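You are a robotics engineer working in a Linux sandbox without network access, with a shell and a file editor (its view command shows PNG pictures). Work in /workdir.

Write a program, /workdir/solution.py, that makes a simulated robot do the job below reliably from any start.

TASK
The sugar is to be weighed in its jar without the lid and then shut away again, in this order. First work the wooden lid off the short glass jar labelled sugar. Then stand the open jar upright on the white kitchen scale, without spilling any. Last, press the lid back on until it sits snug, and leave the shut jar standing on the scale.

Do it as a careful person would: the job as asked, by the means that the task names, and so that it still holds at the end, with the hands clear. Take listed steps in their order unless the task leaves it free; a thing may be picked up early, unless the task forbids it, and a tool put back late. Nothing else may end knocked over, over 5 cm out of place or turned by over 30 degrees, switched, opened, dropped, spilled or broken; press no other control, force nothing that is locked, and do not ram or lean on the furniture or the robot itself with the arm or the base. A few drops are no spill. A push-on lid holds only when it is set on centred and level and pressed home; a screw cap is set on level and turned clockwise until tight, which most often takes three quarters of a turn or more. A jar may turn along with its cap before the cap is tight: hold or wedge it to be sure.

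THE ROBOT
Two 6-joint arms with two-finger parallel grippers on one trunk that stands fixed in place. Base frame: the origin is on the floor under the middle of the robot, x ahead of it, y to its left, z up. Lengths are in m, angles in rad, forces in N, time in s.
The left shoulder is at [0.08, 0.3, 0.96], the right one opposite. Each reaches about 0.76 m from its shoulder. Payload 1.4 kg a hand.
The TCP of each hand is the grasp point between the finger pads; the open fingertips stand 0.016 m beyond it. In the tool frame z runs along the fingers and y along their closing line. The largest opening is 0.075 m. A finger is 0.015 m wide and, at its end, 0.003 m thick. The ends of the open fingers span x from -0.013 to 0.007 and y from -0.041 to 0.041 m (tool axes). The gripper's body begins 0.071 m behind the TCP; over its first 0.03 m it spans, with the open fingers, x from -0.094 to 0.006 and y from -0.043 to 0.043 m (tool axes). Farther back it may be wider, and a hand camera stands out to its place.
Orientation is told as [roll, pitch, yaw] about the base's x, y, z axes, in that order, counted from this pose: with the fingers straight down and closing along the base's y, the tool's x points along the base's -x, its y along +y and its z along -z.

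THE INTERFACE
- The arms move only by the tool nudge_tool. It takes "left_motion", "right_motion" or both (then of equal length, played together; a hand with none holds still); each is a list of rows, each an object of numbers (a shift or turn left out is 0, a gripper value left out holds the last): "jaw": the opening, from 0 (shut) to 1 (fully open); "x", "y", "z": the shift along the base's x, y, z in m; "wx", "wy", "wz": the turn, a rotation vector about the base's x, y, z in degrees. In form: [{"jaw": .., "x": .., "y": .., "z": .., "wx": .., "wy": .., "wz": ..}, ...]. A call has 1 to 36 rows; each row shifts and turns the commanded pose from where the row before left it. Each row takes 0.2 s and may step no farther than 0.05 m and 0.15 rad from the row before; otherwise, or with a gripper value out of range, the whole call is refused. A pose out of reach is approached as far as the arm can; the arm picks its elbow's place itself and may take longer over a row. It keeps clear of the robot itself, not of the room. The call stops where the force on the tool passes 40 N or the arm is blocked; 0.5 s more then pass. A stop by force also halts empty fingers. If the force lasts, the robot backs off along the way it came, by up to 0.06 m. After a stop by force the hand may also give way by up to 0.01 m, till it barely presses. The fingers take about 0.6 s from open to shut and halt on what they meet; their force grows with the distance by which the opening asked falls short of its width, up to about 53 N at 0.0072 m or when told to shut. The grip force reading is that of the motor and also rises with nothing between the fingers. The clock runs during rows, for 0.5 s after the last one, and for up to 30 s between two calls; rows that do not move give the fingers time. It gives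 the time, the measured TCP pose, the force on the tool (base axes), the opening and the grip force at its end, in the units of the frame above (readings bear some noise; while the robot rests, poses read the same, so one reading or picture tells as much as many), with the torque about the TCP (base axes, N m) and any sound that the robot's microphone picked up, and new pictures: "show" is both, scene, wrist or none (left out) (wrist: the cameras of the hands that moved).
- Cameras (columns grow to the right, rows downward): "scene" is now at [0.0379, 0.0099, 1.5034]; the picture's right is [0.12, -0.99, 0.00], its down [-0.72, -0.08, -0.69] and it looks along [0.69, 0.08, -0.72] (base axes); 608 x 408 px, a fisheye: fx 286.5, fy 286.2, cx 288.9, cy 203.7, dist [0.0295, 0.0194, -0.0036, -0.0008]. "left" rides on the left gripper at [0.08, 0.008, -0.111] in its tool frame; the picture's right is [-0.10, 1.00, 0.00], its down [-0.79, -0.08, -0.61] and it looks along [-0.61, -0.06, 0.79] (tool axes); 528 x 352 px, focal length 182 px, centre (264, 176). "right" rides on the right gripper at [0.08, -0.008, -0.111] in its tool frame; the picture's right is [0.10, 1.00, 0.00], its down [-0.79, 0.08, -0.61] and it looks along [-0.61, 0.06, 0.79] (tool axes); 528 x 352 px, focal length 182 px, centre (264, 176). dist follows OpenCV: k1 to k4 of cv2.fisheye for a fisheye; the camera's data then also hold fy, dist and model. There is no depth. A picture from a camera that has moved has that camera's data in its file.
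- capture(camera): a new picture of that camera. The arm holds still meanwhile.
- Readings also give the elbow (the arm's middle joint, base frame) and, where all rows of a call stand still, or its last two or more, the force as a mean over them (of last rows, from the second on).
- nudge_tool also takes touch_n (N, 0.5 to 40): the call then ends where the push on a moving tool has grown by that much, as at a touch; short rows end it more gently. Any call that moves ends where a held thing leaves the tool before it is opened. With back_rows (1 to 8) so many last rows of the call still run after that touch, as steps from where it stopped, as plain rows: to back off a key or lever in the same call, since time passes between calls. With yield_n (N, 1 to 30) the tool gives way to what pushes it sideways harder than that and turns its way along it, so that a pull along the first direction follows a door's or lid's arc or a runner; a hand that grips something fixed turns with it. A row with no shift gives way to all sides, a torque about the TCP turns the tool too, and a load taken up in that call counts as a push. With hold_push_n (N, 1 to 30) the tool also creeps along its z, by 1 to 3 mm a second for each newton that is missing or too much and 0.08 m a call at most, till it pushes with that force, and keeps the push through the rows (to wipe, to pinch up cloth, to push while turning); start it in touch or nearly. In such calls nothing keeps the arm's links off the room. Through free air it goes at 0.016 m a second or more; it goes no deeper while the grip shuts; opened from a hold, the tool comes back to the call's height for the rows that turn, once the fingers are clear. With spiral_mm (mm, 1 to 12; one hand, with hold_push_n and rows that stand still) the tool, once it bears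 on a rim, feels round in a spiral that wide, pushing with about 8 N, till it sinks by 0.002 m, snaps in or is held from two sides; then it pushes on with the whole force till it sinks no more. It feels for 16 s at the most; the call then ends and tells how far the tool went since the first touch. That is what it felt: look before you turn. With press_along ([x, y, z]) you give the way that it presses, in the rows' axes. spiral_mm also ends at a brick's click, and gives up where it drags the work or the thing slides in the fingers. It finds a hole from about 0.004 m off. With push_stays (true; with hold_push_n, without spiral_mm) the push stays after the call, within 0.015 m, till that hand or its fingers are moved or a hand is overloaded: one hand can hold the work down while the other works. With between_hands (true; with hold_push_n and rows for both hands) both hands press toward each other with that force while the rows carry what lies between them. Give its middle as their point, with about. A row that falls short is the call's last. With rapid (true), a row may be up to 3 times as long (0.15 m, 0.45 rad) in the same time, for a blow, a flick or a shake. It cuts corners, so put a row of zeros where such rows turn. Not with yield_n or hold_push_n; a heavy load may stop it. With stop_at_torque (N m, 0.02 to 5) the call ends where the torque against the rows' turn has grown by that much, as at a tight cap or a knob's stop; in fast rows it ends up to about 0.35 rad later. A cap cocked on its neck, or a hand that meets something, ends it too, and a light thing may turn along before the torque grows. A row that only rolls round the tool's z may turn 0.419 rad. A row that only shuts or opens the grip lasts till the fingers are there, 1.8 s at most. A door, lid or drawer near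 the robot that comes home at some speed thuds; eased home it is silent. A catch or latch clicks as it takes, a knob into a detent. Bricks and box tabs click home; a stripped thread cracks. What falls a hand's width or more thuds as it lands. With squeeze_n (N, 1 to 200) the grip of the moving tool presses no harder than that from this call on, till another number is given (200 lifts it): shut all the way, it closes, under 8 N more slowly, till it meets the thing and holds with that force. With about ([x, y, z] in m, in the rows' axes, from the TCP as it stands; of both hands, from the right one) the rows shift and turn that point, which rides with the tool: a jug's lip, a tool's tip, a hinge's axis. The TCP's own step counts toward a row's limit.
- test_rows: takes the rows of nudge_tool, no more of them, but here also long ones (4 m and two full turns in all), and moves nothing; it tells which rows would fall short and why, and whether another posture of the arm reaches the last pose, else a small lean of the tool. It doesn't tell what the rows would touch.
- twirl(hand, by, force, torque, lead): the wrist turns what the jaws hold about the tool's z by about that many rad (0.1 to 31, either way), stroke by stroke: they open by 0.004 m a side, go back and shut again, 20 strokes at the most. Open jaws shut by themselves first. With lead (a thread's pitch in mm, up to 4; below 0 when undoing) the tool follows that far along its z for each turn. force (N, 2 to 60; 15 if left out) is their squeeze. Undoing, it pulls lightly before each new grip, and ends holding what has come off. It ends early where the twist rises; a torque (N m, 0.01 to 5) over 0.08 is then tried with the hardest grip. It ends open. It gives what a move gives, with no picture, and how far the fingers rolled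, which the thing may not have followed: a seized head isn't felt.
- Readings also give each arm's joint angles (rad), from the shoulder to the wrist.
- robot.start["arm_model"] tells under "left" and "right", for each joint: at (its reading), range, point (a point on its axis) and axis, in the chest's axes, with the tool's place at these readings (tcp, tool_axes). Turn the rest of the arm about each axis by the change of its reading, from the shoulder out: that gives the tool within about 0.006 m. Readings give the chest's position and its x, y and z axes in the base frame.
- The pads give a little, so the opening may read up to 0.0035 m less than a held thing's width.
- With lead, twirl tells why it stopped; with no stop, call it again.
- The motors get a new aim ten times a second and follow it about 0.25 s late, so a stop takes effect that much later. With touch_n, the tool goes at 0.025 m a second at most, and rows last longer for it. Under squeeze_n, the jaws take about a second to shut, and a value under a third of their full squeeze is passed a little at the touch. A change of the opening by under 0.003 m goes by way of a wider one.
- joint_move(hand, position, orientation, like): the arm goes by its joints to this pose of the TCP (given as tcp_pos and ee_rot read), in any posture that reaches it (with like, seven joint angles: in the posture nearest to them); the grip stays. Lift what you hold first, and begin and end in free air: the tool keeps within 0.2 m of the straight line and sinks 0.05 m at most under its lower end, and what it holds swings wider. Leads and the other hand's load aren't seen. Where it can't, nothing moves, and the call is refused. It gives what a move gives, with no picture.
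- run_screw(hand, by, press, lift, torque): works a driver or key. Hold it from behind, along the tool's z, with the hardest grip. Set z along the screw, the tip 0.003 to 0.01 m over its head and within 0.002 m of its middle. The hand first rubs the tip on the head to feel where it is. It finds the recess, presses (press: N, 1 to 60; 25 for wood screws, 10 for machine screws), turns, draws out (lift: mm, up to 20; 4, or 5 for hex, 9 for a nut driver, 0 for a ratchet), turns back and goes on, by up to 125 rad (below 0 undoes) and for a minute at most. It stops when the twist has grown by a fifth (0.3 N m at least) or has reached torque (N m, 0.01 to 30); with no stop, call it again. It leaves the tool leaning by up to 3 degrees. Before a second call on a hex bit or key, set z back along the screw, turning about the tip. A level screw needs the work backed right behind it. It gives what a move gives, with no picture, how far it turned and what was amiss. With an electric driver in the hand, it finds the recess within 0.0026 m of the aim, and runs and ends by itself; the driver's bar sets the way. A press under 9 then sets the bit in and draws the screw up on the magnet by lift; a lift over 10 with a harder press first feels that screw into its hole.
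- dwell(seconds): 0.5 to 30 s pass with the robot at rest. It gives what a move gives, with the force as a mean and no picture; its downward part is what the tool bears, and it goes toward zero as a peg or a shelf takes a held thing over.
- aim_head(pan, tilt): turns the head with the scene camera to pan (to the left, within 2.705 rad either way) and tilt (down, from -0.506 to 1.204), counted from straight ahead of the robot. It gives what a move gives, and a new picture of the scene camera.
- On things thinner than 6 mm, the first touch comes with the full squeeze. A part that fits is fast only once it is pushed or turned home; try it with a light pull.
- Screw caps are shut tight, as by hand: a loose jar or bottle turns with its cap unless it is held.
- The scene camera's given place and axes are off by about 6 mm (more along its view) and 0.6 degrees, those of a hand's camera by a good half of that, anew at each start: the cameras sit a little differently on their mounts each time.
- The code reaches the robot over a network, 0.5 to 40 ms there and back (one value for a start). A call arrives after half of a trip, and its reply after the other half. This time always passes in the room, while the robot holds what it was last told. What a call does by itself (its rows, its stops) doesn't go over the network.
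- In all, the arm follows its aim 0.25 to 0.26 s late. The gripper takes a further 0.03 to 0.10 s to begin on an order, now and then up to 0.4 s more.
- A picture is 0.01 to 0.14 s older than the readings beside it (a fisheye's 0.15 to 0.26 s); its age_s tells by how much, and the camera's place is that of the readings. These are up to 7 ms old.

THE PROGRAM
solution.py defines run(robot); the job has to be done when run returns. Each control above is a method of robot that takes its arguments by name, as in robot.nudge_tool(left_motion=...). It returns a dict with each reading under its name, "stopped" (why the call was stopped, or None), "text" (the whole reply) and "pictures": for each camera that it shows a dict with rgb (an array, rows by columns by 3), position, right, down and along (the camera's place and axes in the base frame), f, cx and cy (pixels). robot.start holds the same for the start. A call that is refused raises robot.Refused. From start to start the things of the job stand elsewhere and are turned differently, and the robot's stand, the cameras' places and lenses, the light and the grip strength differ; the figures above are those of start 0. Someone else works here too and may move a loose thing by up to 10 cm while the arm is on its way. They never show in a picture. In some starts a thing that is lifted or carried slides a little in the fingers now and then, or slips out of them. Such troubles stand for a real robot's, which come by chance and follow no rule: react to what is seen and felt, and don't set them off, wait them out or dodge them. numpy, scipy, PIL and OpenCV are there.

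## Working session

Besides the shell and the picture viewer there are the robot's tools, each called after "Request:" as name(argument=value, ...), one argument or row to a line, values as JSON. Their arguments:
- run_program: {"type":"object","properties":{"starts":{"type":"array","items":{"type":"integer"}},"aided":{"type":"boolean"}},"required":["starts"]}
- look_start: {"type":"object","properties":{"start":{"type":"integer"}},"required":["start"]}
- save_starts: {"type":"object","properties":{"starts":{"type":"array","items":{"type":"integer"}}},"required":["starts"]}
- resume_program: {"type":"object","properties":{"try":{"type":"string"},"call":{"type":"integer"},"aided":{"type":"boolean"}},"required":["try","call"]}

Start 0 reads:
time: 0.0
left_tcp_pos: [0.396, 0.299, 0.8871]
left_ee_rot: [0.005, 0.004, -0.011]
left_contact_force: [-0.3, 0.1, -1.2]
left_ft_torque: [-0.01, 0.01, -0.02]
left_finger_gap: 0.075
left_grip_force: 0.3
left_joint angles: [0.005, 0.464, 0.0, 1.621, 1.058, 1.576, -0.005]
left_elbow: [0.1988, 0.2963, 1.198]
right_tcp_pos: [0.398, -0.2997, 0.8846]
right_ee_rot: [-0.007, -0.004, 0.009]
right_contact_force: [-0.1, -0.8, -0.7]
right_ft_torque: [-0.03, 0.0, 0.02]
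right_finger_gap: 0.0751
right_grip_force: 0.1
right_joint angles: [0.005, 0.468, 0.0, 1.627, 1.044, 1.578, -0.005]
right_elbow: [0.1958, -0.2985, 1.1935]
chest position: [-0.0001, 0.0, 0.9599]
chest axes: [[1.0, 0.0, 0.0], [0.0, 1.0, 0.0], [0.0, 0.0, 1.0]]
head pan, tilt: [0.119, 0.805]
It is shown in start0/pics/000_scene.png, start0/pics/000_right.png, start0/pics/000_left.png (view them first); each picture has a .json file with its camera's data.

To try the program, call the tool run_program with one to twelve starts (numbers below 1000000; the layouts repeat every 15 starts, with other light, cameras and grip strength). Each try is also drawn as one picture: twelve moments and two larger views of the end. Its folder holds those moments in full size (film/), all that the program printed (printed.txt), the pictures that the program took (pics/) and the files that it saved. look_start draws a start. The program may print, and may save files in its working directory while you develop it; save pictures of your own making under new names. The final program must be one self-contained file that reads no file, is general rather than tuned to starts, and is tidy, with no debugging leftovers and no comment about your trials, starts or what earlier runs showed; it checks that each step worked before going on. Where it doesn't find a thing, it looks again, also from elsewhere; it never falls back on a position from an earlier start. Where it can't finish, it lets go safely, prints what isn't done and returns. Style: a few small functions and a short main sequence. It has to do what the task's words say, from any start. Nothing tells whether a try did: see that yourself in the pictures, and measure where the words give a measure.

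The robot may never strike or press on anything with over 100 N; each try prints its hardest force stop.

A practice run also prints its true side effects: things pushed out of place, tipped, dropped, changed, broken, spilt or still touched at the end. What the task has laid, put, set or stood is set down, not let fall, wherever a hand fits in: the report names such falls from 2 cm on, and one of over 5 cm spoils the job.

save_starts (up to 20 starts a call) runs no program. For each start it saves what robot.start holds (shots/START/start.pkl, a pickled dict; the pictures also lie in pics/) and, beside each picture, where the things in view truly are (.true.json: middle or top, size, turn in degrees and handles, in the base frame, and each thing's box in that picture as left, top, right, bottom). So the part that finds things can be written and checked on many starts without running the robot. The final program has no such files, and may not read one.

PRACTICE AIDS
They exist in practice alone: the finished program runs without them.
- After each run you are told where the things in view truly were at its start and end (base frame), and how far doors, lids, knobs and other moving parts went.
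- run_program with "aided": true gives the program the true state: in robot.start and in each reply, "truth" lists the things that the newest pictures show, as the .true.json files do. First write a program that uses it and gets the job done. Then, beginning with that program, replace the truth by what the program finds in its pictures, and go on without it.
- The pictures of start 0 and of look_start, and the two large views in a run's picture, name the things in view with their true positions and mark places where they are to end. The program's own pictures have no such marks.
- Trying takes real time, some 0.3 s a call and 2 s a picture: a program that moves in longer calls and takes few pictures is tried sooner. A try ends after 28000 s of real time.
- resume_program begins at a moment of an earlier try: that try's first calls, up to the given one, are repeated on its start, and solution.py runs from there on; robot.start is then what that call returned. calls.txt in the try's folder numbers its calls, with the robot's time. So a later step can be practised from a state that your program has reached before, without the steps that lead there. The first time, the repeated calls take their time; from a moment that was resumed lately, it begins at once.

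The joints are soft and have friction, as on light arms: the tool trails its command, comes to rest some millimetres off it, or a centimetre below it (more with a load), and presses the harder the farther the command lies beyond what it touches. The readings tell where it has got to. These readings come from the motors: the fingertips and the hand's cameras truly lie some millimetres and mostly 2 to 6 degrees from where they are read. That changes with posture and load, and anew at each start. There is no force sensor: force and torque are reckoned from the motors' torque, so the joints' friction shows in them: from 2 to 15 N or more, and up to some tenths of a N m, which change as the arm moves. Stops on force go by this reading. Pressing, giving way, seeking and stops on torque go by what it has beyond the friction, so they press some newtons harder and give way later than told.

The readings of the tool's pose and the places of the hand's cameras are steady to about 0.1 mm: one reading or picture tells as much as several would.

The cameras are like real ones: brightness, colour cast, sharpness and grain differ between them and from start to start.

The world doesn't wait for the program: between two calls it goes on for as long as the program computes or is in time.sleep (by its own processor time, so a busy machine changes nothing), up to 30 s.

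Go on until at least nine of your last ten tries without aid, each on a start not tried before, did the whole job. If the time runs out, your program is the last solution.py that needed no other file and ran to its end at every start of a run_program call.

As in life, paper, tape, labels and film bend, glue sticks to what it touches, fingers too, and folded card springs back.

```bash
cd /workdir; ls -laR . | head -50; cat start0/pics/*.json; nproc; python3 -c "import cv2, numpy, scipy; print(cv2.__version__, numpy.__version__, scipy.__version__)"; pip list 2>/dev/null
```

```text
.:
total 16
drwxr-xr-x  4 agent agent 4096 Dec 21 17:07 .
drwxr-xr-x 22 root  root  4096 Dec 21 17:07 ..
drwxr-xr-x  2 agent agent 4096 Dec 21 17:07 pics
drwxr-xr-x  3 agent agent 4096 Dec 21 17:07 start0

./pics:
total 8
drwxr-xr-x 2 agent agent 4096 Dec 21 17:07 .
drwxr-xr-x 4 agent agent 4096 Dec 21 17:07 ..

./start0:
total 12
drwxr-xr-x 3 agent agent 4096 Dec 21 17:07 .
drwxr-xr-x 4 agent agent 4096 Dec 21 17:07 ..
drwxr-xr-x 2 agent agent 4096 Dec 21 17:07 pics

./start0/pics:
total 856
drwxr-xr-x 2 agent agent   4096 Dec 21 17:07 .
drwxr-xr-x 3 agent agent   4096 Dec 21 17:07 ..
-rw-r--r-- 1 agent agent    199 Jan  1  1970 000_left.json
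-rw-r--r-- 1 agent agent 233154 Jan  1  1970 000_left.png
-rw-r--r-- 1 agent agent    199 Jan  1  1970 000_right.json
-rw-r--r-- 1 agent agent 248098 Jan  1  1970 000_right.png
-rw-r--r-- 1 agent agent    273 Jan  1  1970 000_scene.json
-rw-r--r-- 1 agent agent 371099 Jan  1  1970 000_scene.png
{"position": [0.3163, 0.3068, 0.9981], "right": [0.1059, 0.9944, 0.0039], "down": [0.7883, -0.0864, 0.6092], "along": [0.6061, -0.0615, -0.7931], "f": 182.2, "cx": 264.0, "cy": 176.0, "age_s": 0.045}{"position": [0.3174, -0.3077, 0.9949], "right": [-0.1089, 0.9941, -0.0081], "down": [0.7839, 0.0908, 0.6141], "along": [0.6112, 0.0606, -0.7891], "f": 182.2, "cx": 264.0, "cy": 176.0, "age_s": 0.03}{"position": [0.0379, 0.0099, 1.5034], "right": [0.1178, -0.993, 0.0], "down": [-0.7151, -0.0848, -0.6938], "along": [0.689, 0.0817, -0.7201], "f": 286.5, "cx": 288.9, "cy": 203.7, "fy": 286.2, "dist": [0.0295, 0.0194, -0.0036, -0.0008], "model": "fisheye", "age_s": 0.187}2
4.12.0 2.3.5 1.16.1
```

View /workdir/start0/pics/000_scene.png

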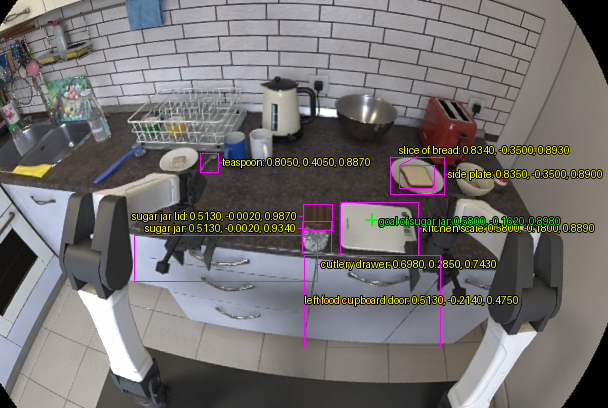

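View /workdir/start0/pics/000_right.png

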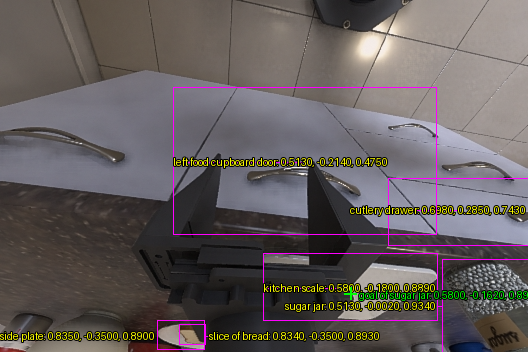

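View /workdir/start0/pics/000_left.png

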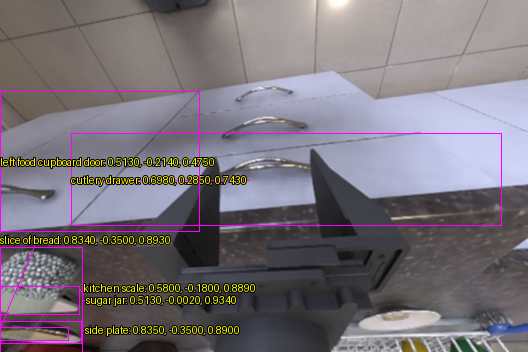

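Request:
save_starts(
  starts=[0,1,2,3,4,5,6,7,8,9,10,11,12,13,14],
)

```text
shots/0: start.pkl, pics/000_scene.true.json, pics/000_right.true.json, pics/000_left.true.json
shots/1: start.pkl, pics/000_scene.true.json, pics/000_right.true.json, pics/000_left.true.json
shots/2: start.pkl, pics/000_scene.true.json, pics/000_right.true.json, pics/000_left.true.json
shots/3: start.pkl, pics/000_scene.true.json, pics/000_right.true.json, pics/000_left.true.json
shots/4: start.pkl, pics/000_scene.true.json, pics/000_right.true.json, pics/000_left.true.json
shots/5: start.pkl, pics/000_scene.true.json, pics/000_right.true.json, pics/000_left.true.json
shots/6: start.pkl, pics/000_scene.true.json, pics/000_right.true.json, pics/000_left.true.json
shots/7: start.pkl, pics/000_scene.true.json, pics/000_right.true.json, pics/000_left.true.json
shots/8: start.pkl, pics/000_scene.true.json, pics/000_right.true.json, pics/000_left.true.json
shots/9: start.pkl, pics/000_scene.true.json, pics/000_right.true.json, pics/000_left.true.json
shots/10: start.pkl, pics/000_scene.true.json, pics/000_right.true.json, pics/000_left.true.json
shots/11: start.pkl, pics/000_scene.true.json, pics/000_right.true.json, pics/000_left.true.json
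shots/12: start.pkl, pics/000_scene.true.json, pics/000_right.true.json, pics/000_left.true.json
shots/13: start.pkl, pics/000_scene.true.json, pics/000_right.true.json, pics/000_left.true.json
shots/14: start.pkl, pics/000_scene.true.json, pics/000_right.true.json, pics/000_left.true.json
```

```bash
cd /workdir; ls shots/0/pics; cat shots/0/pics/000_scene.true.json; echo; python3 -c "
import pickle, pprint
d=pickle.load(open('shots/0/start.pkl','rb'))
for k,v in d.items():
    if k=='pictures':
        for c,p in v.items(): print(c,{a:(b if a!='rgb' else b.shape) for a,b in p.items()})
    else: print(k, repr(v))
"
python3 - <<'E'
import json
for s in range(15):
    t=json.load(open(f'/workdir/shots/{s}/pics/000_scene.true.json'))
    print(s, t if s<0 else '')
    th = t if isinstance(t,list) else t.get('things',t)
    for o in th:
        if any(w in str(o.get('name')) for w in ('sugar','scale')): print('   ',o)
E
```

```text
000_left.json
000_left.png
000_left.true.json
000_right.json
000_right.png
000_right.true.json
000_scene.json
000_scene.png
000_scene.true.json
{"time_s": 0.0, "things": [{"name": "sugar jar", "centre": [0.513, -0.002, 0.934], "size": [0.072, 0.072, 0.108], "yaw": 5.0, "tilt": 0, "foot_top_z": [0.88, 0.988], "box": [302, 221, 331, 253]}, {"name": "kitchen scale pan", "top": [0.58, -0.162, 0.898], "size": [0.146, 0.14], "yaw": 0.0}, {"name": "kitchen scale", "centre": [0.58, -0.18, 0.889], "size": [0.17, 0.22, 0.018], "yaw": 0.0, "tilt": 0, "foot_top_z": [0.88, 0.898], "box": [340, 202, 418, 255]}, {"name": "cutlery drawer", "centre": [0.698, 0.285, 0.743], "handles": [[0.474, 0.285, 0.769]], "moves": "slides", "axis": [-1.0, 0.0, 0.0], "now": 0.0, "shut_open": [0.0, 0.4], "box": [134, 235, 317, 281]}, {"name": "sugar jar lid", "centre": [0.513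, -0.002, 0.987], "size": [0.071, 0.071, 0.02], "yaw": 5.0, "tilt": 0, "foot_top_z": [0.977, 0.997], "box": [303, 204, 332, 230]}, {"name": "left food cupboard door", "centre": [0.513, -0.214, 0.475], "handles": [[0.474, -0.214, 0.757]], "moves": "turns", "axis": [0.0, 0.0, -1.0], "pivot": [0.506, -0.02, 0.105], "now": 0.0, "shut_open": [0.0, 95.0], "box": [304, 255, 440, 347]}, {"name": "slice of bread", "centre": [0.834, -0.35, 0.893], "corners": [[0.886, -0.394, 0.89], [0.876, -0.297, 0.893], [0.775, -0.315, 0.897], [0.79, -0.403, 0.889]], "top_z": 0.899, "box": [399, 165, 434, 188]}, {"name": "side plate", "centre": [0.835, -0.35, 0.89], "size": [0.2, 0.197, 0.02], "yaw": -90.0, "tilt": 0, "foot_top_z": [0.88, 0.9], "box": [390, 157, 444, 194]}, {"name": "teaspoon", "centre": [0.805, 0.405, 0.887], "size": [0.14, 0.029, 0.014], "yaw": -18.0, "tilt": 0, "foot_top_z": [0.88, 0.894], "handles": [[0.787, 0.411, 0.887]], "box": [200, 153, 218, 172]}]}
stopped None
text 'time: 0.0\nleft_tcp_pos: [0.396, 0.299, 0.8871]\nleft_ee_rot: [0.005, 0.004, -0.011]\nleft_contact_force: [-0.3, 0.1, -1.2]\nleft_ft_torque: [-0.01, 0.01, -0.02]\nleft_finger_gap: 0.075\nleft_grip_force: 0.3\nleft_joint angles: [0.005, 0.464, 0.0, 1.621, 1.058, 1.576, -0.005]\nleft_elbow: [0.1988, 0.2963, 1.198]\nright_tcp_pos: [0.398, -0.2997, 0.8846]\nright_ee_rot: [-0.007, -0.004, 0.009]\nright_contact_force: [-0.1, -0.8, -0.7]\nright_ft_torque: [-0.03, 0.0, 0.02]\nright_finger_gap: 0.0751\nright_grip_force: 0.1\nright_joint angles: [0.005, 0.468, 0.0, 1.627, 1.044, 1.578, -0.005]\nright_elbow: [0.1958, -0.2985, 1.1935]\nchest position: [-0.0001, 0.0, 0.9599]\nchest axes: [[1.0, 0.0, 0.0], [0.0, 1.0, 0.0], [0.0, 0.0, 1.0]]\nhead pan, tilt: [0.119, 0.805]'
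time 0.0
left_tcp_pos [0.396, 0.299, 0.8871]
left_ee_rot [0.005, 0.004, -0.011]
left_contact_force [-0.3, 0.1, -1.2]
left_ft_torque [-0.01, 0.01, -0.02]
left_finger_gap 0.075
left_grip_force 0.3
left_joint angles [0.005, 0.464, 0.0, 1.621, 1.058, 1.576, -0.005]
left_elbow [0.1988, 0.2963, 1.198]
right_tcp_pos [0.398, -0.2997, 0.8846]
right_ee_rot [-0.007, -0.004, 0.009]
right_contact_force [-0.1, -0.8, -0.7]
right_ft_torque [-0.03, 0.0, 0.02]
right_finger_gap 0.0751
right_grip_force 0.1
right_joint angles [0.005, 0.468, 0.0, 1.627, 1.044, 1.578, -0.005]
right_elbow [0.1958, -0.2985, 1.1935]
chest position [-0.0001, 0.0, 0.9599]
chest axes [[1.0, 0.0, 0.0], [0.0, 1.0, 0.0], [0.0, 0.0, 1.0]]
head pan, tilt [0.119, 0.805]
scene {'position': array([0.0379, 0.0099, 1.5034]), 'right': array([ 0.1178, -0.993 ,  0.    ]), 'down': array([-0.7151, -0.0848, -0.6938]), 'along': array([ 0.689 ,  0.0817, -0.7201]), 'f': 286.5, 'cx': 288.9, 'cy': 203.7, 'fy': 286.2, 'dist': array([ 0.0295,  0.0194, -0.0036, -0.0008]), 'model': 'fisheye', 'age_s': 0.187, 'rgb': (408, 608, 3)}
right {'position': array([ 0.3174, -0.3077,  0.9949]), 'right': array([-0.1089,  0.9941, -0.0081]), 'down': array([0.7839, 0.0908, 0.6141]), 'along': array([ 0.6112,  0.0606, -0.7891]), 'f': 182.2, 'cx': 264.0, 'cy': 176.0, 'age_s': 0.03, 'rgb': (352, 528, 3)}
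left {'position': array([0.3163, 0.3068, 0.9981]), 'right': array([0.1059, 0.9944, 0.0039]), 'down': array([ 0.7883, -0.0864,  0.6092]), 'along': array([ 0.6061, -0.0615, -0.7931]), 'f': 182.2, 'cx': 264.0, 'cy': 176.0, 'age_s': 0.045, 'rgb': (352, 528, 3)}
arm_model {'left': {'at': [0.00593, 0.46478, 0.0, 1.62228, 1.05854, 1.57586, -0.00436], 'range': [[-2.58309, 3.01942], [-1.53589, 2.05949], [0.0, 0.0], [0.03491, 3.05433], [-1.53589, 1.53589], [0.03491, 3.10669], [-2.05949, 2.05949]], 'point': [[0.06, 0.3, -0.0409], [0.08, 0.2999, 0.0], [0.08, 0.2999, 0.0], [0.1983, 0.2991, 0.236], [0.441, 0.2977, 0.1673], [0.4802, 0.2975, 0.0931], [0.4406, 0.2979, 0.058]], 'axis': [[0.0, 0.0, -1.0], [0.006, 1.0, 0.0], [0.0, 0.0, 0.0], [0.006, 1.0, 0.0], [0.006, 1.0, 0.0], [1.0, -0.006, -0.0039], [0.0039, -0.005, 1.0]], 'slides': [False, False, False, False, False, False, False], 'tcp': [0.3961, 0.299, -0.0729], 'tool_axes': [[-0.9999, 0.0103, 0.0039], [0.0104, 0.9999, 0.005], [-0.0039, 0.005, -1.0]]}, 'right': {'at': [0.00489, 0.46757, 0.0, 1.62734, 1.04371, 1.57778, -0.00454], 'range': [[-2.58309, 3.01942], [-1.53589, 2.05949], [0.0, 0.0], [0.03491, 3.05433], [-1.53589, 1.53589], [0.03491, 3.10669], [-2.05949, 2.05949]], 'point': [[0.06, -0.3, -0.0409], [0.08, -0.2999, 0.0], [0.08, -0.2999, 0.0], [0.199, -0.2993, 0.2357], [0.4411, -0.2981, 0.165], [0.4808, -0.2979, 0.0911], [0.4415, -0.2984, 0.0557]], 'axis': [[0.0, 0.0, 1.0], [-0.0049, 1.0, 0.0], [0.0, 0.0, 0.0], [-0.0049, 1.0, 0.0], [-0.0049, 1.0, 0.0], [-1.0, -0.0049, -0.0029], [0.003, -0.0069, -1.0]], 'slides': [False, False, False, False, False, False, False], 'tcp': [0.3978, -0.2997, -0.0754], 'tool_axes': [[-1.0, -0.0094, -0.0029], [-0.0094, 0.9999, -0.0069], [0.003, -0.0069, -1.0]]}}
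0 
    {'name': 'sugar jar', 'centre': [0.513, -0.002, 0.934], 'size': [0.072, 0.072, 0.108], 'yaw': 5.0, 'tilt': 0, 'foot_top_z': [0.88, 0.988], 'box': [302, 221, 331, 253]}
    {'name': 'kitchen scale pan', 'top': [0.58, -0.162, 0.898], 'size': [0.146, 0.14], 'yaw': 0.0}
    {'name': 'kitchen scale', 'centre': [0.58, -0.18, 0.889], 'size': [0.17, 0.22, 0.018], 'yaw': 0.0, 'tilt': 0, 'foot_top_z': [0.88, 0.898], 'box': [340, 202, 418, 255]}
    {'name': 'sugar jar lid', 'centre': [0.513, -0.002, 0.987], 'size': [0.071, 0.071, 0.02], 'yaw': 5.0, 'tilt': 0, 'foot_top_z': [0.977, 0.997], 'box': [303, 204, 332, 230]}
1 
    {'name': 'sugar jar', 'centre': [0.672, 0.193, 0.934], 'size': [0.072, 0.072, 0.108], 'yaw': 143.0, 'tilt': 0, 'foot_top_z': [0.88, 0.988], 'box': [131, 183, 163, 217]}
    {'name': 'kitchen scale pan', 'top': [0.68, -0.112, 0.898], 'size': [0.146, 0.14], 'yaw': 0.0}
    {'name': 'sugar jar lid', 'centre': [0.672, 0.193, 0.987], 'size': [0.071, 0.071, 0.02], 'yaw': 143.0, 'tilt': 0, 'foot_top_z': [0.977, 0.997], 'box': [127, 173, 152, 196]}
    {'name': 'kitchen scale', 'centre': [0.68, -0.13, 0.889], 'size': [0.17, 0.22, 0.018], 'yaw': 0.0, 'tilt': 0, 'foot_top_z': [0.88, 0.898], 'box': [212, 154, 291, 205]}
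2 
    {'name': 'sugar jar', 'centre': [0.67, 0.072, 0.934], 'size': [0.072, 0.072, 0.108], 'yaw': -42.0, 'tilt': 0, 'foot_top_z': [0.88, 0.988], 'box': [190, 311, 219, 345]}
    {'name': 'kitchen scale pan', 'top': [0.63, -0.112, 0.898], 'size': [0.146, 0.14], 'yaw': 0.0}
    {'name': 'kitchen scale', 'centre': [0.63, -0.13, 0.889], 'size': [0.17, 0.22, 0.018], 'yaw': 0.0, 'tilt': 0, 'foot_top_z': [0.88, 0.898], 'box': [235, 307, 320, 361]}
    {'name': 'sugar jar lid', 'centre': [0.67, 0.072, 0.987], 'size': [0.071, 0.071, 0.02], 'yaw': -42.0, 'tilt': 0, 'foot_top_z': [0.977, 0.997], 'box': [187, 299, 214, 322]}
3 
    {'name': 'sugar jar', 'centre': [0.584, 0.248, 0.934], 'size': [0.072, 0.072, 0.108], 'yaw': 156.0, 'tilt': 0, 'foot_top_z': [0.88, 0.988], 'box': [136, 111, 174, 149]}
    {'name': 'kitchen scale pan', 'top': [0.63, -0.062, 0.898], 'size': [0.146, 0.14], 'yaw': 0.0}
    {'name': 'sugar jar lid', 'centre': [0.584, 0.248, 0.987], 'size': [0.071, 0.071, 0.02], 'yaw': 156.0, 'tilt': 0, 'foot_top_z': [0.977, 0.997], 'box': [133, 100, 162, 126]}
    {'name': 'kitchen scale tare button', 'centre': [0.685, -0.166, 0.899], 'handles': [[0.685, -0.166, 0.901]], 'moves': 'slides', 'axis': [0.0, 0.0, -1.0], 'now': -0.0, 'shut_open': [0.0, 0.002]}
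    {'name': 'kitchen scale', 'centre': [0.63, -0.08, 0.889], 'size': [0.17, 0.22, 0.018], 'yaw': 0.0, 'tilt': 0, 'foot_top_z': [0.88, 0.898], 'box': [229, 82, 314, 131]}
4 
    {'name': 'sugar jar', 'centre': [0.673, 0.11, 0.934], 'size': [0.072, 0.072, 0.108], 'yaw': -143.0, 'tilt': 0, 'foot_top_z': [0.88, 0.988], 'box': [361, 126, 394, 160]}
    {'name': 'kitchen scale pan', 'top': [0.63, -0.062, 0.898], 'size': [0.146, 0.14], 'yaw': 0.0}
    {'name': 'kitchen scale tare button', 'centre': [0.685, -0.166, 0.899], 'handles': [[0.685, -0.166, 0.901]], 'moves': 'slides', 'axis': [0.0, 0.0, -1.0], 'now': -0.0, 'shut_open': [0.0, 0.002]}
    {'name': 'kitchen scale', 'centre': [0.63, -0.08, 0.889], 'size': [0.17, 0.22, 0.018], 'yaw': 0.0, 'tilt': 0, 'foot_top_z': [0.88, 0.898], 'box': [388, 151, 465, 222]}
    {'name': 'sugar jar lid', 'centre': [0.673, 0.11, 0.987], 'size': [0.071, 0.071, 0.02], 'yaw': -143.0, 'tilt': 0, 'foot_top_z': [0.977, 0.997], 'box': [369, 115, 396, 137]}
5 
    {'name': 'sugar jar', 'centre': [0.619, 0.2, 0.934], 'size': [0.072, 0.072, 0.108], 'yaw': 13.0, 'tilt': 0, 'foot_top_z': [0.88, 0.988], 'box': [252, 253, 278, 284]}
    {'name': 'kitchen scale pan', 'top': [0.63, -0.112, 0.898], 'size': [0.146, 0.14], 'yaw': 0.0}
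    {'name': 'sugar jar lid', 'centre': [0.619, 0.2, 0.987], 'size': [0.071, 0.071, 0.02], 'yaw': 13.0, 'tilt': 0, 'foot_top_z': [0.977, 0.997], 'box': [252, 239, 278, 261]}
    {'name': 'kitchen scale', 'centre': [0.63, -0.13, 0.889], 'size': [0.17, 0.22, 0.018], 'yaw': 0.0, 'tilt': 0, 'foot_top_z': [0.88, 0.898], 'box': [336, 258, 416, 314]}
    {'name': 'kitchen scale tare button', 'centre': [0.685, -0.216, 0.899], 'handles': [[0.685, -0.216, 0.901]], 'moves': 'slides', 'axis': [0.0, 0.0, -1.0], 'now': -0.0, 'shut_open': [0.0, 0.002]}
6 
    {'name': 'sugar jar', 'centre': [0.687, 0.116, 0.934], 'size': [0.072, 0.072, 0.108], 'yaw': -26.0, 'tilt': 0, 'foot_top_z': [0.88, 0.988], 'box': [251, 272, 277, 300]}
    {'name': 'kitchen scale pan', 'top': [0.58, -0.112, 0.898], 'size': [0.146, 0.14], 'yaw': 0.0}
    {'name': 'kitchen scale', 'centre': [0.58, -0.13, 0.889], 'size': [0.17, 0.22, 0.018], 'yaw': 0.0, 'tilt': 0, 'foot_top_z': [0.88, 0.898], 'box': [308, 293, 393, 347]}
    {'name': 'sugar jar lid', 'centre': [0.687, 0.116, 0.987], 'size': [0.071, 0.071, 0.02], 'yaw': -26.0, 'tilt': 0, 'foot_top_z': [0.977, 0.997], 'box': [251, 258, 275, 279]}
7 
    {'name': 'sugar jar', 'centre': [0.581, 0.047, 0.934], 'size': [0.072, 0.072, 0.108], 'yaw': 81.0, 'tilt': 0, 'foot_top_z': [0.88, 0.988], 'box': [212, 88, 244, 123]}
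    {'name': 'kitchen scale pan', 'top': [0.63, -0.112, 0.898], 'size': [0.146, 0.14], 'yaw': 0.0}
    {'name': 'kitchen scale', 'centre': [0.63, -0.13, 0.889], 'size': [0.17, 0.22, 0.018], 'yaw': 0.0, 'tilt': 0, 'foot_top_z': [0.88, 0.898], 'box': [249, 69, 335, 116]}
    {'name': 'sugar jar lid', 'centre': [0.581, 0.047, 0.987], 'size': [0.071, 0.071, 0.02], 'yaw': 81.0, 'tilt': 0, 'foot_top_z': [0.977, 0.997], 'box': [210, 73, 240, 98]}
8 
    {'name': 'sugar jar', 'centre': [0.641, 0.111, 0.934], 'size': [0.072, 0.072, 0.108], 'yaw': 35.0, 'tilt': 0, 'foot_top_z': [0.88, 0.988], 'box': [295, 235, 322, 265]}
    {'name': 'kitchen scale pan', 'top': [0.58, -0.062, 0.898], 'size': [0.146, 0.14], 'yaw': 0.0}
    {'name': 'kitchen scale tare button', 'centre': [0.635, -0.166, 0.899], 'handles': [[0.635, -0.166, 0.901]], 'moves': 'slides', 'axis': [0.0, 0.0, -1.0], 'now': -0.0, 'shut_open': [0.0, 0.002]}
    {'name': 'kitchen scale', 'centre': [0.58, -0.08, 0.889], 'size': [0.17, 0.22, 0.018], 'yaw': 0.0, 'tilt': 0, 'foot_top_z': [0.88, 0.898], 'box': [328, 252, 412, 314]}
    {'name': 'sugar jar lid', 'centre': [0.641, 0.111, 0.987], 'size': [0.071, 0.071, 0.02], 'yaw': 35.0, 'tilt': 0, 'foot_top_z': [0.977, 0.997], 'box': [297, 222, 322, 243]}
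9 
    {'name': 'sugar jar', 'centre': [0.571, 0.242, 0.934], 'size': [0.072, 0.072, 0.108], 'yaw': -156.0, 'tilt': 0, 'foot_top_z': [0.88, 0.988], 'box': [271, 268, 298, 297]}
    {'name': 'kitchen scale pan', 'top': [0.63, -0.062, 0.898], 'size': [0.146, 0.14], 'yaw': 0.0}
    {'name': 'sugar jar lid', 'centre': [0.571, 0.242, 0.987], 'size': [0.071, 0.071, 0.02], 'yaw': -156.0, 'tilt': 0, 'foot_top_z': [0.977, 0.997], 'box': [271, 252, 298, 275]}
    {'name': 'kitchen scale tare button', 'centre': [0.685, -0.166, 0.899], 'handles': [[0.685, -0.166, 0.901]], 'moves': 'slides', 'axis': [0.0, 0.0, -1.0], 'now': -0.0, 'shut_open': [0.0, 0.002]}
    {'name': 'kitchen scale', 'centre': [0.63, -0.08, 0.889], 'size': [0.17, 0.22, 0.018], 'yaw': 0.0, 'tilt': 0, 'foot_top_z': [0.88, 0.898], 'box': [355, 267, 439, 334]}
10 
    {'name': 'sugar jar', 'centre': [0.641, 0.103, 0.934], 'size': [0.072, 0.072, 0.108], 'yaw': 87.0, 'tilt': 0, 'foot_top_z': [0.88, 0.988], 'box': [225, 158, 253, 190]}
    {'name': 'kitchen scale pan', 'top': [0.68, -0.062, 0.898], 'size': [0.146, 0.14], 'yaw': 0.0}
    {'name': 'sugar jar lid', 'centre': [0.641, 0.103, 0.987], 'size': [0.071, 0.071, 0.02], 'yaw': 87.0, 'tilt': 0, 'foot_top_z': [0.977, 0.997], 'box': [223, 145, 250, 166]}
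    {'name': 'kitchen scale', 'centre': [0.68, -0.08, 0.889], 'size': [0.17, 0.22, 0.018], 'yaw': 0.0, 'tilt': 0, 'foot_top_z': [0.88, 0.898], 'box': [265, 147, 340, 189]}
    {'name': 'kitchen scale tare button', 'centre': [0.735, -0.166, 0.899], 'handles': [[0.735, -0.166, 0.901]], 'moves': 'slides', 'axis': [0.0, 0.0, -1.0], 'now': -0.0, 'shut_open': [0.0, 0.002]}
11 
    {'name': 'sugar jar', 'centre': [0.676, 0.093, 0.934], 'size': [0.072, 0.072, 0.108], 'yaw': -146.0, 'tilt': 0, 'foot_top_z': [0.88, 0.988], 'box': [289, 116, 314, 146]}
    {'name': 'kitchen scale pan', 'top': [0.68, -0.062, 0.898], 'size': [0.146, 0.14], 'yaw': 0.0}
    {'name': 'kitchen scale', 'centre': [0.68, -0.08, 0.889], 'size': [0.17, 0.22, 0.018], 'yaw': 0.0, 'tilt': 0, 'foot_top_z': [0.88, 0.898], 'box': [319, 119, 394, 167]}
    {'name': 'sugar jar lid', 'centre': [0.676, 0.093, 0.987], 'size': [0.071, 0.071, 0.02], 'yaw': -146.0, 'tilt': 0, 'foot_top_z': [0.977, 0.997], 'box': [289, 102, 314, 122]}
    {'name': 'kitchen scale tare button', 'centre': [0.735, -0.166, 0.899], 'handles': [[0.735, -0.166, 0.901]], 'moves': 'slides', 'axis': [0.0, 0.0, -1.0], 'now': -0.0, 'shut_open': [0.0, 0.002]}
12 
    {'name': 'sugar jar', 'centre': [0.646, 0.136, 0.934], 'size': [0.072, 0.072, 0.108], 'yaw': -42.0, 'tilt': 0, 'foot_top_z': [0.88, 0.988], 'box': [170, 170, 201, 202]}
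    {'name': 'kitchen scale pan', 'top': [0.63, -0.112, 0.898], 'size': [0.146, 0.14], 'yaw': 0.0}
    {'name': 'kitchen scale', 'centre': [0.63, -0.13, 0.889], 'size': [0.17, 0.22, 0.018], 'yaw': 0.0, 'tilt': 0, 'foot_top_z': [0.88, 0.898], 'box': [237, 156, 318, 206]}
    {'name': 'sugar jar lid', 'centre': [0.646, 0.136, 0.987], 'size': [0.071, 0.071, 0.02], 'yaw': -42.0, 'tilt': 0, 'foot_top_z': [0.977, 0.997], 'box': [167, 158, 193, 181]}
13 
    {'name': 'sugar jar', 'centre': [0.682, 0.036, 0.934], 'size': [0.072, 0.072, 0.108], 'yaw': -1.0, 'tilt': 0, 'foot_top_z': [0.88, 0.988], 'box': [291, 210, 317, 239]}
    {'name': 'kitchen scale pan', 'top': [0.68, -0.112, 0.898], 'size': [0.146, 0.14], 'yaw': 0.0}
    {'name': 'kitchen scale', 'centre': [0.68, -0.13, 0.889], 'size': [0.17, 0.22, 0.018], 'yaw': 0.0, 'tilt': 0, 'foot_top_z': [0.88, 0.898], 'box': [320, 212, 396, 258]}
    {'name': 'kitchen scale tare button', 'centre': [0.735, -0.216, 0.899], 'handles': [[0.735, -0.216, 0.901]], 'moves': 'slides', 'axis': [0.0, 0.0, -1.0], 'now': -0.0, 'shut_open': [0.0, 0.002]}
    {'name': 'sugar jar lid', 'centre': [0.682, 0.036, 0.987], 'size': [0.071, 0.071, 0.02], 'yaw': -1.0, 'tilt': 0, 'foot_top_z': [0.977, 0.997], 'box': [293, 196, 317, 216]}
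14 
    {'name': 'sugar jar', 'centre': [0.579, 0.1, 0.934], 'size': [0.072, 0.072, 0.108], 'yaw': -19.0, 'tilt': 0, 'foot_top_z': [0.88, 0.988], 'box': [298, 70, 328, 102]}
    {'name': 'kitchen scale pan', 'top': [0.63, -0.062, 0.898], 'size': [0.146, 0.14], 'yaw': 0.0}
    {'name': 'sugar jar lid', 'centre': [0.579, 0.1, 0.987], 'size': [0.071, 0.071, 0.02], 'yaw': -19.0, 'tilt': 0, 'foot_top_z': [0.977, 0.997], 'box': [299, 54, 328, 78]}
    {'name': 'kitchen scale tare button', 'centre': [0.685, -0.166, 0.899], 'handles': [[0.685, -0.166, 0.901]], 'moves': 'slides', 'axis': [0.0, 0.0, -1.0], 'now': -0.0, 'shut_open': [0.0, 0.002]}
    {'name': 'kitchen scale', 'centre': [0.63, -0.08, 0.889], 'size': [0.17, 0.22, 0.018], 'yaw': 0.0, 'tilt': 0, 'foot_top_z': [0.88, 0.898], 'box': [334, 66, 416, 125]}
```

```bash
cd /workdir; mkdir -p view; python3 - <<'E'
import cv2, numpy as np
ims=[cv2.imread(f'shots/{s}/pics/000_scene.png') for s in range(15)]
for k in range(3):
    sub=ims[k*6:(k+1)*6]
    while len(sub)<6: sub.append(np.zeros_like(ims[0]))
    cv2.imwrite(f'view/m{k}.png',np.vstack([np.hstack(sub[:3]),np.hstack(sub[3:])]))
E
```

```text
(no output)
```

View /workdir/view/m0.png

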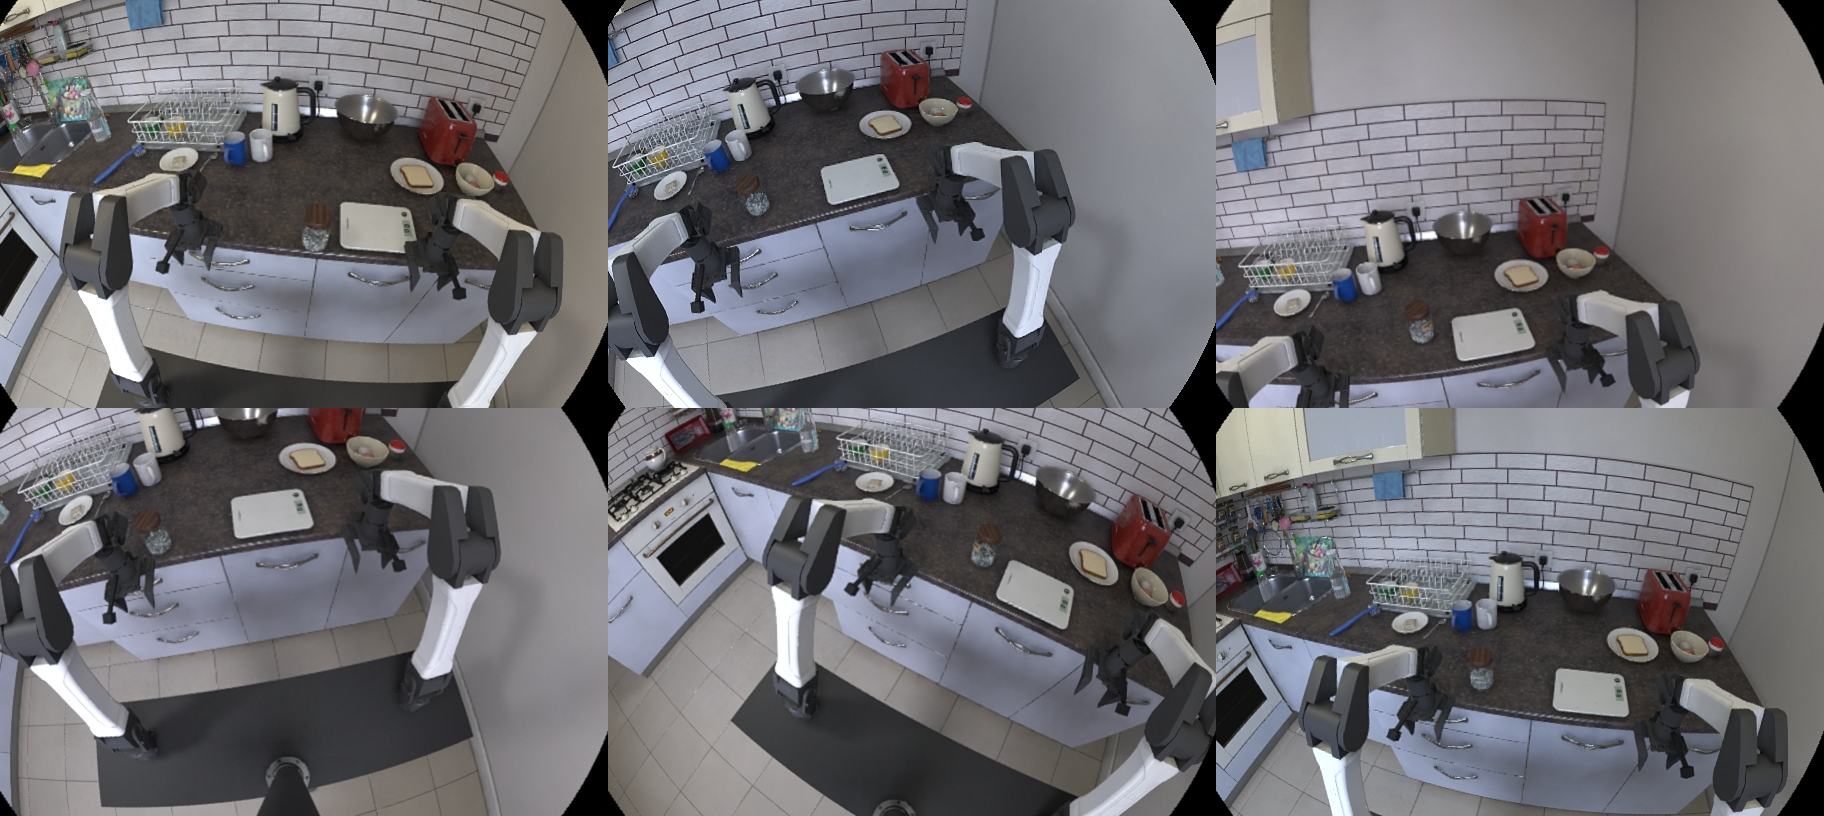

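View /workdir/view/m1.png

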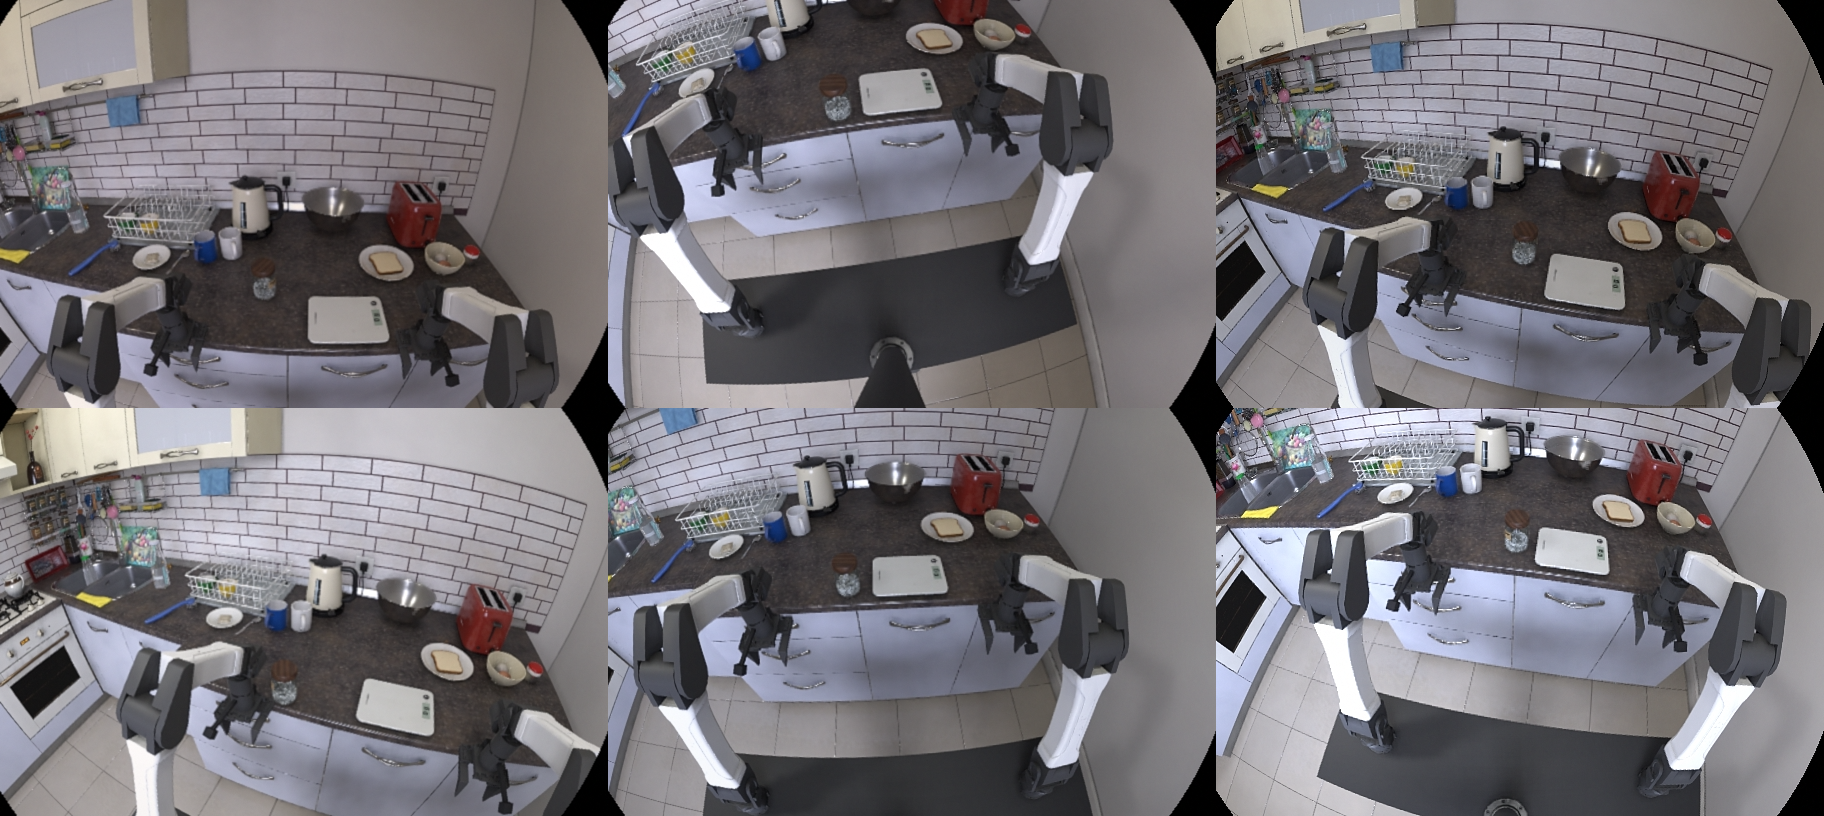

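View /workdir/view/m2.png

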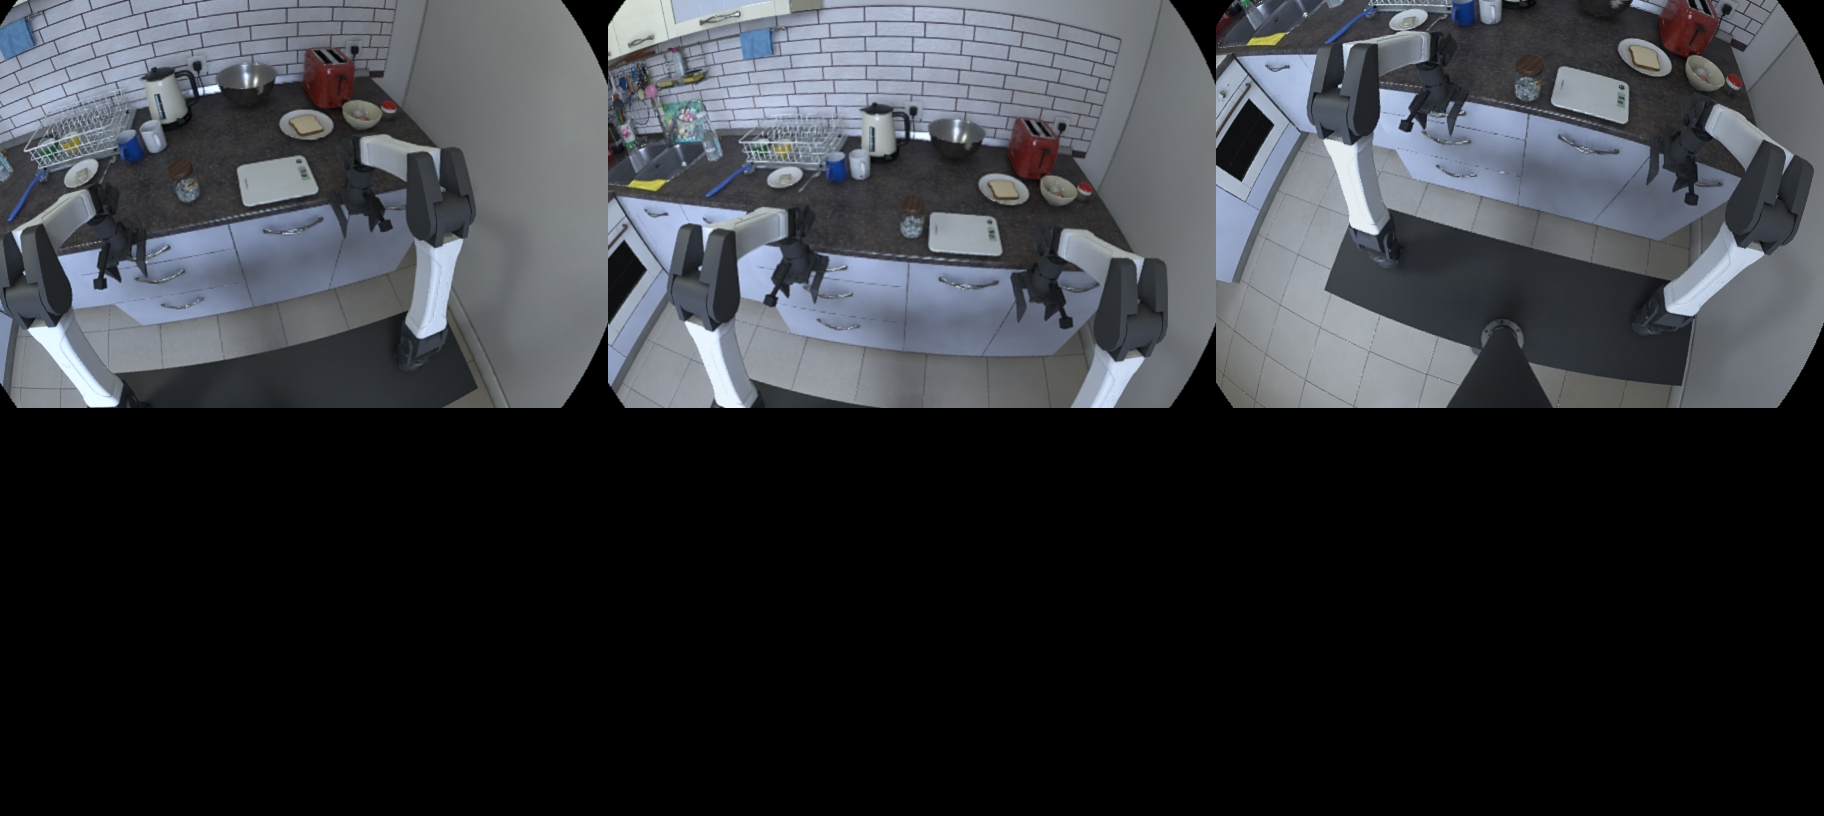

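```bash
cd /workdir; python3 - <<'E'
import cv2, numpy as np, json
tiles=[]
for s in range(15):
    im=cv2.imread(f'shots/{s}/pics/000_scene.png')
    t=json.load(open(f'shots/{s}/pics/000_scene.true.json'))['things']
    b=[o for o in t if o['name']=='sugar jar'][0]['box']
    cx,cy=(b[0]+b[2])//2,(b[1]+b[3])//2-6
    tiles.append(cv2.resize(im[cy-32:cy+32,cx-28:cx+28],None,fx=6,fy=6,interpolation=cv2.INTER_CUBIC))
cv2.imwrite('view/jars.png',np.vstack([np.hstack(tiles[i*5:i*5+5]) for i in range(3)]))
a=cv2.imread('shots/0/pics/000_left.png');b=cv2.imread('shots/0/pics/000_right.png')
cv2.imwrite('view/hands.png',cv2.resize(np.hstack([a,b]),None,fx=1.8,fy=1.8,interpolation=cv2.INTER_CUBIC))
import pickle
for s in range(15):
    d=pickle.load(open(f'shots/{s}/start.pkl','rb'))
    p=d['pictures']
    print(s,d['left_tcp_pos'],d['right_tcp_pos'],d['chest position'],d['head pan, tilt'],p['scene']['position'],p['scene']['f'],p['scene']['cx'],p['scene']['cy'],p['left']['f'],p['right']['f'],p['left']['cx'], d['left_finger_gap'])
E
```

```text
0 [0.396, 0.299, 0.8871] [0.398, -0.2997, 0.8846] [-0.0001, 0.0, 0.9599] [0.119, 0.805] [0.0379 0.0099 1.5034] 286.5 288.9 203.7 182.2 182.2 264.0 0.075
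1 [0.3975, 0.2999, 0.8858] [0.394, -0.2999, 0.8853] [0.0, 0.0002, 0.9601] [-0.328, 0.846] [ 0.0319 -0.0265  1.4999] 286.5 288.9 203.7 182.2 182.2 264.0 0.0747
2 [0.3941, 0.3031, 0.891] [0.3993, -0.3006, 0.8848] [-0.0, -0.0, 0.9601] [-0.253, 0.391] [ 0.049  -0.0246  1.5416] 286.5 288.9 203.7 182.2 182.2 264.0 0.0751
3 [0.394, 0.2995, 0.8875] [0.3972, -0.3032, 0.8845] [-0.0, 0.0, 0.96] [-0.194, 1.094] [ 0.019  -0.0127  1.4813] 286.5 288.9 203.7 182.2 182.2 264.0 0.075
4 [0.3964, 0.3011, 0.8844] [0.3971, -0.3011, 0.883] [-0.0003, 0.0001, 0.96] [0.531, 0.983] [0.0178 0.0375 1.4891] 286.5 288.9 203.7 182.2 182.2 264.0 0.0749
5 [0.3965, 0.2995, 0.8849] [0.3982, -0.2976, 0.8843] [0.0002, -0.0002, 0.96] [0.187, 0.559] [0.0469 0.0176 1.5254] 286.5 288.9 203.7 182.2 182.2 264.0 0.0749
6 [0.3968, 0.2971, 0.8861] [0.3972, -0.3001, 0.8849] [0.0001, 0.0001, 0.9599] [0.051, 0.471] [0.0506 0.0048 1.5338] 286.5 288.9 203.7 182.2 182.2 264.0 0.075
7 [0.3979, 0.3002, 0.8861] [0.3977, -0.3032, 0.8846] [0.0001, -0.0001, 0.96] [-0.157, 1.147] [ 0.0154 -0.0097  1.4779] 286.5 288.9 203.7 182.2 182.2 264.0 0.0753
8 [0.3953, 0.3006, 0.8898] [0.3975, -0.3003, 0.8854] [-0.0001, -0.0001, 0.96] [0.243, 0.618] [0.0439 0.0223 1.52  ] 286.5 288.9 203.7 182.2 182.2 264.0 0.0748
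9 [0.3975, 0.2992, 0.8857] [0.3975, -0.2993, 0.8846] [-0.0001, 0.0001, 0.96] [0.36, 0.56] [0.0425 0.0332 1.5253] 286.5 288.9 203.7 182.2 182.2 264.0 0.075
10 [0.3969, 0.2995, 0.8853] [0.3996, -0.3005, 0.8845] [0.0001, 0.0001, 0.9601] [-0.065, 0.881] [ 0.0342 -0.0052  1.497 ] 286.5 288.9 203.7 182.2 182.2 264.0 0.0749
11 [0.3987, 0.3007, 0.8856] [0.3985, -0.3002, 0.8845] [0.0, -0.0001, 0.96] [0.176, 0.972] [0.0275 0.0131 1.4899] 286.5 288.9 203.7 182.2 182.2 264.0 0.0751
12 [0.399, 0.3022, 0.8859] [0.3994, -0.3003, 0.8849] [-0.0001, 0.0, 0.96] [-0.262, 0.859] [ 0.0327 -0.0211  1.4987] 286.5 288.9 203.7 182.2 182.2 264.0 0.075
13 [0.3964, 0.2996, 0.8868] [0.3979, -0.3, 0.8844] [0.0001, -0.0001, 0.96] [0.11, 0.667] [0.0443 0.01   1.5154] 286.5 288.9 203.7 182.2 182.2 264.0 0.0747
14 [0.3971, 0.2994, 0.886] [0.3946, -0.3005, 0.8856] [-0.0001, -0.0002, 0.9599] [0.262, 1.168] [0.0125 0.0157 1.4766] 286.5 288.9 203.7 182.2 182.2 264.0 0.0751
```

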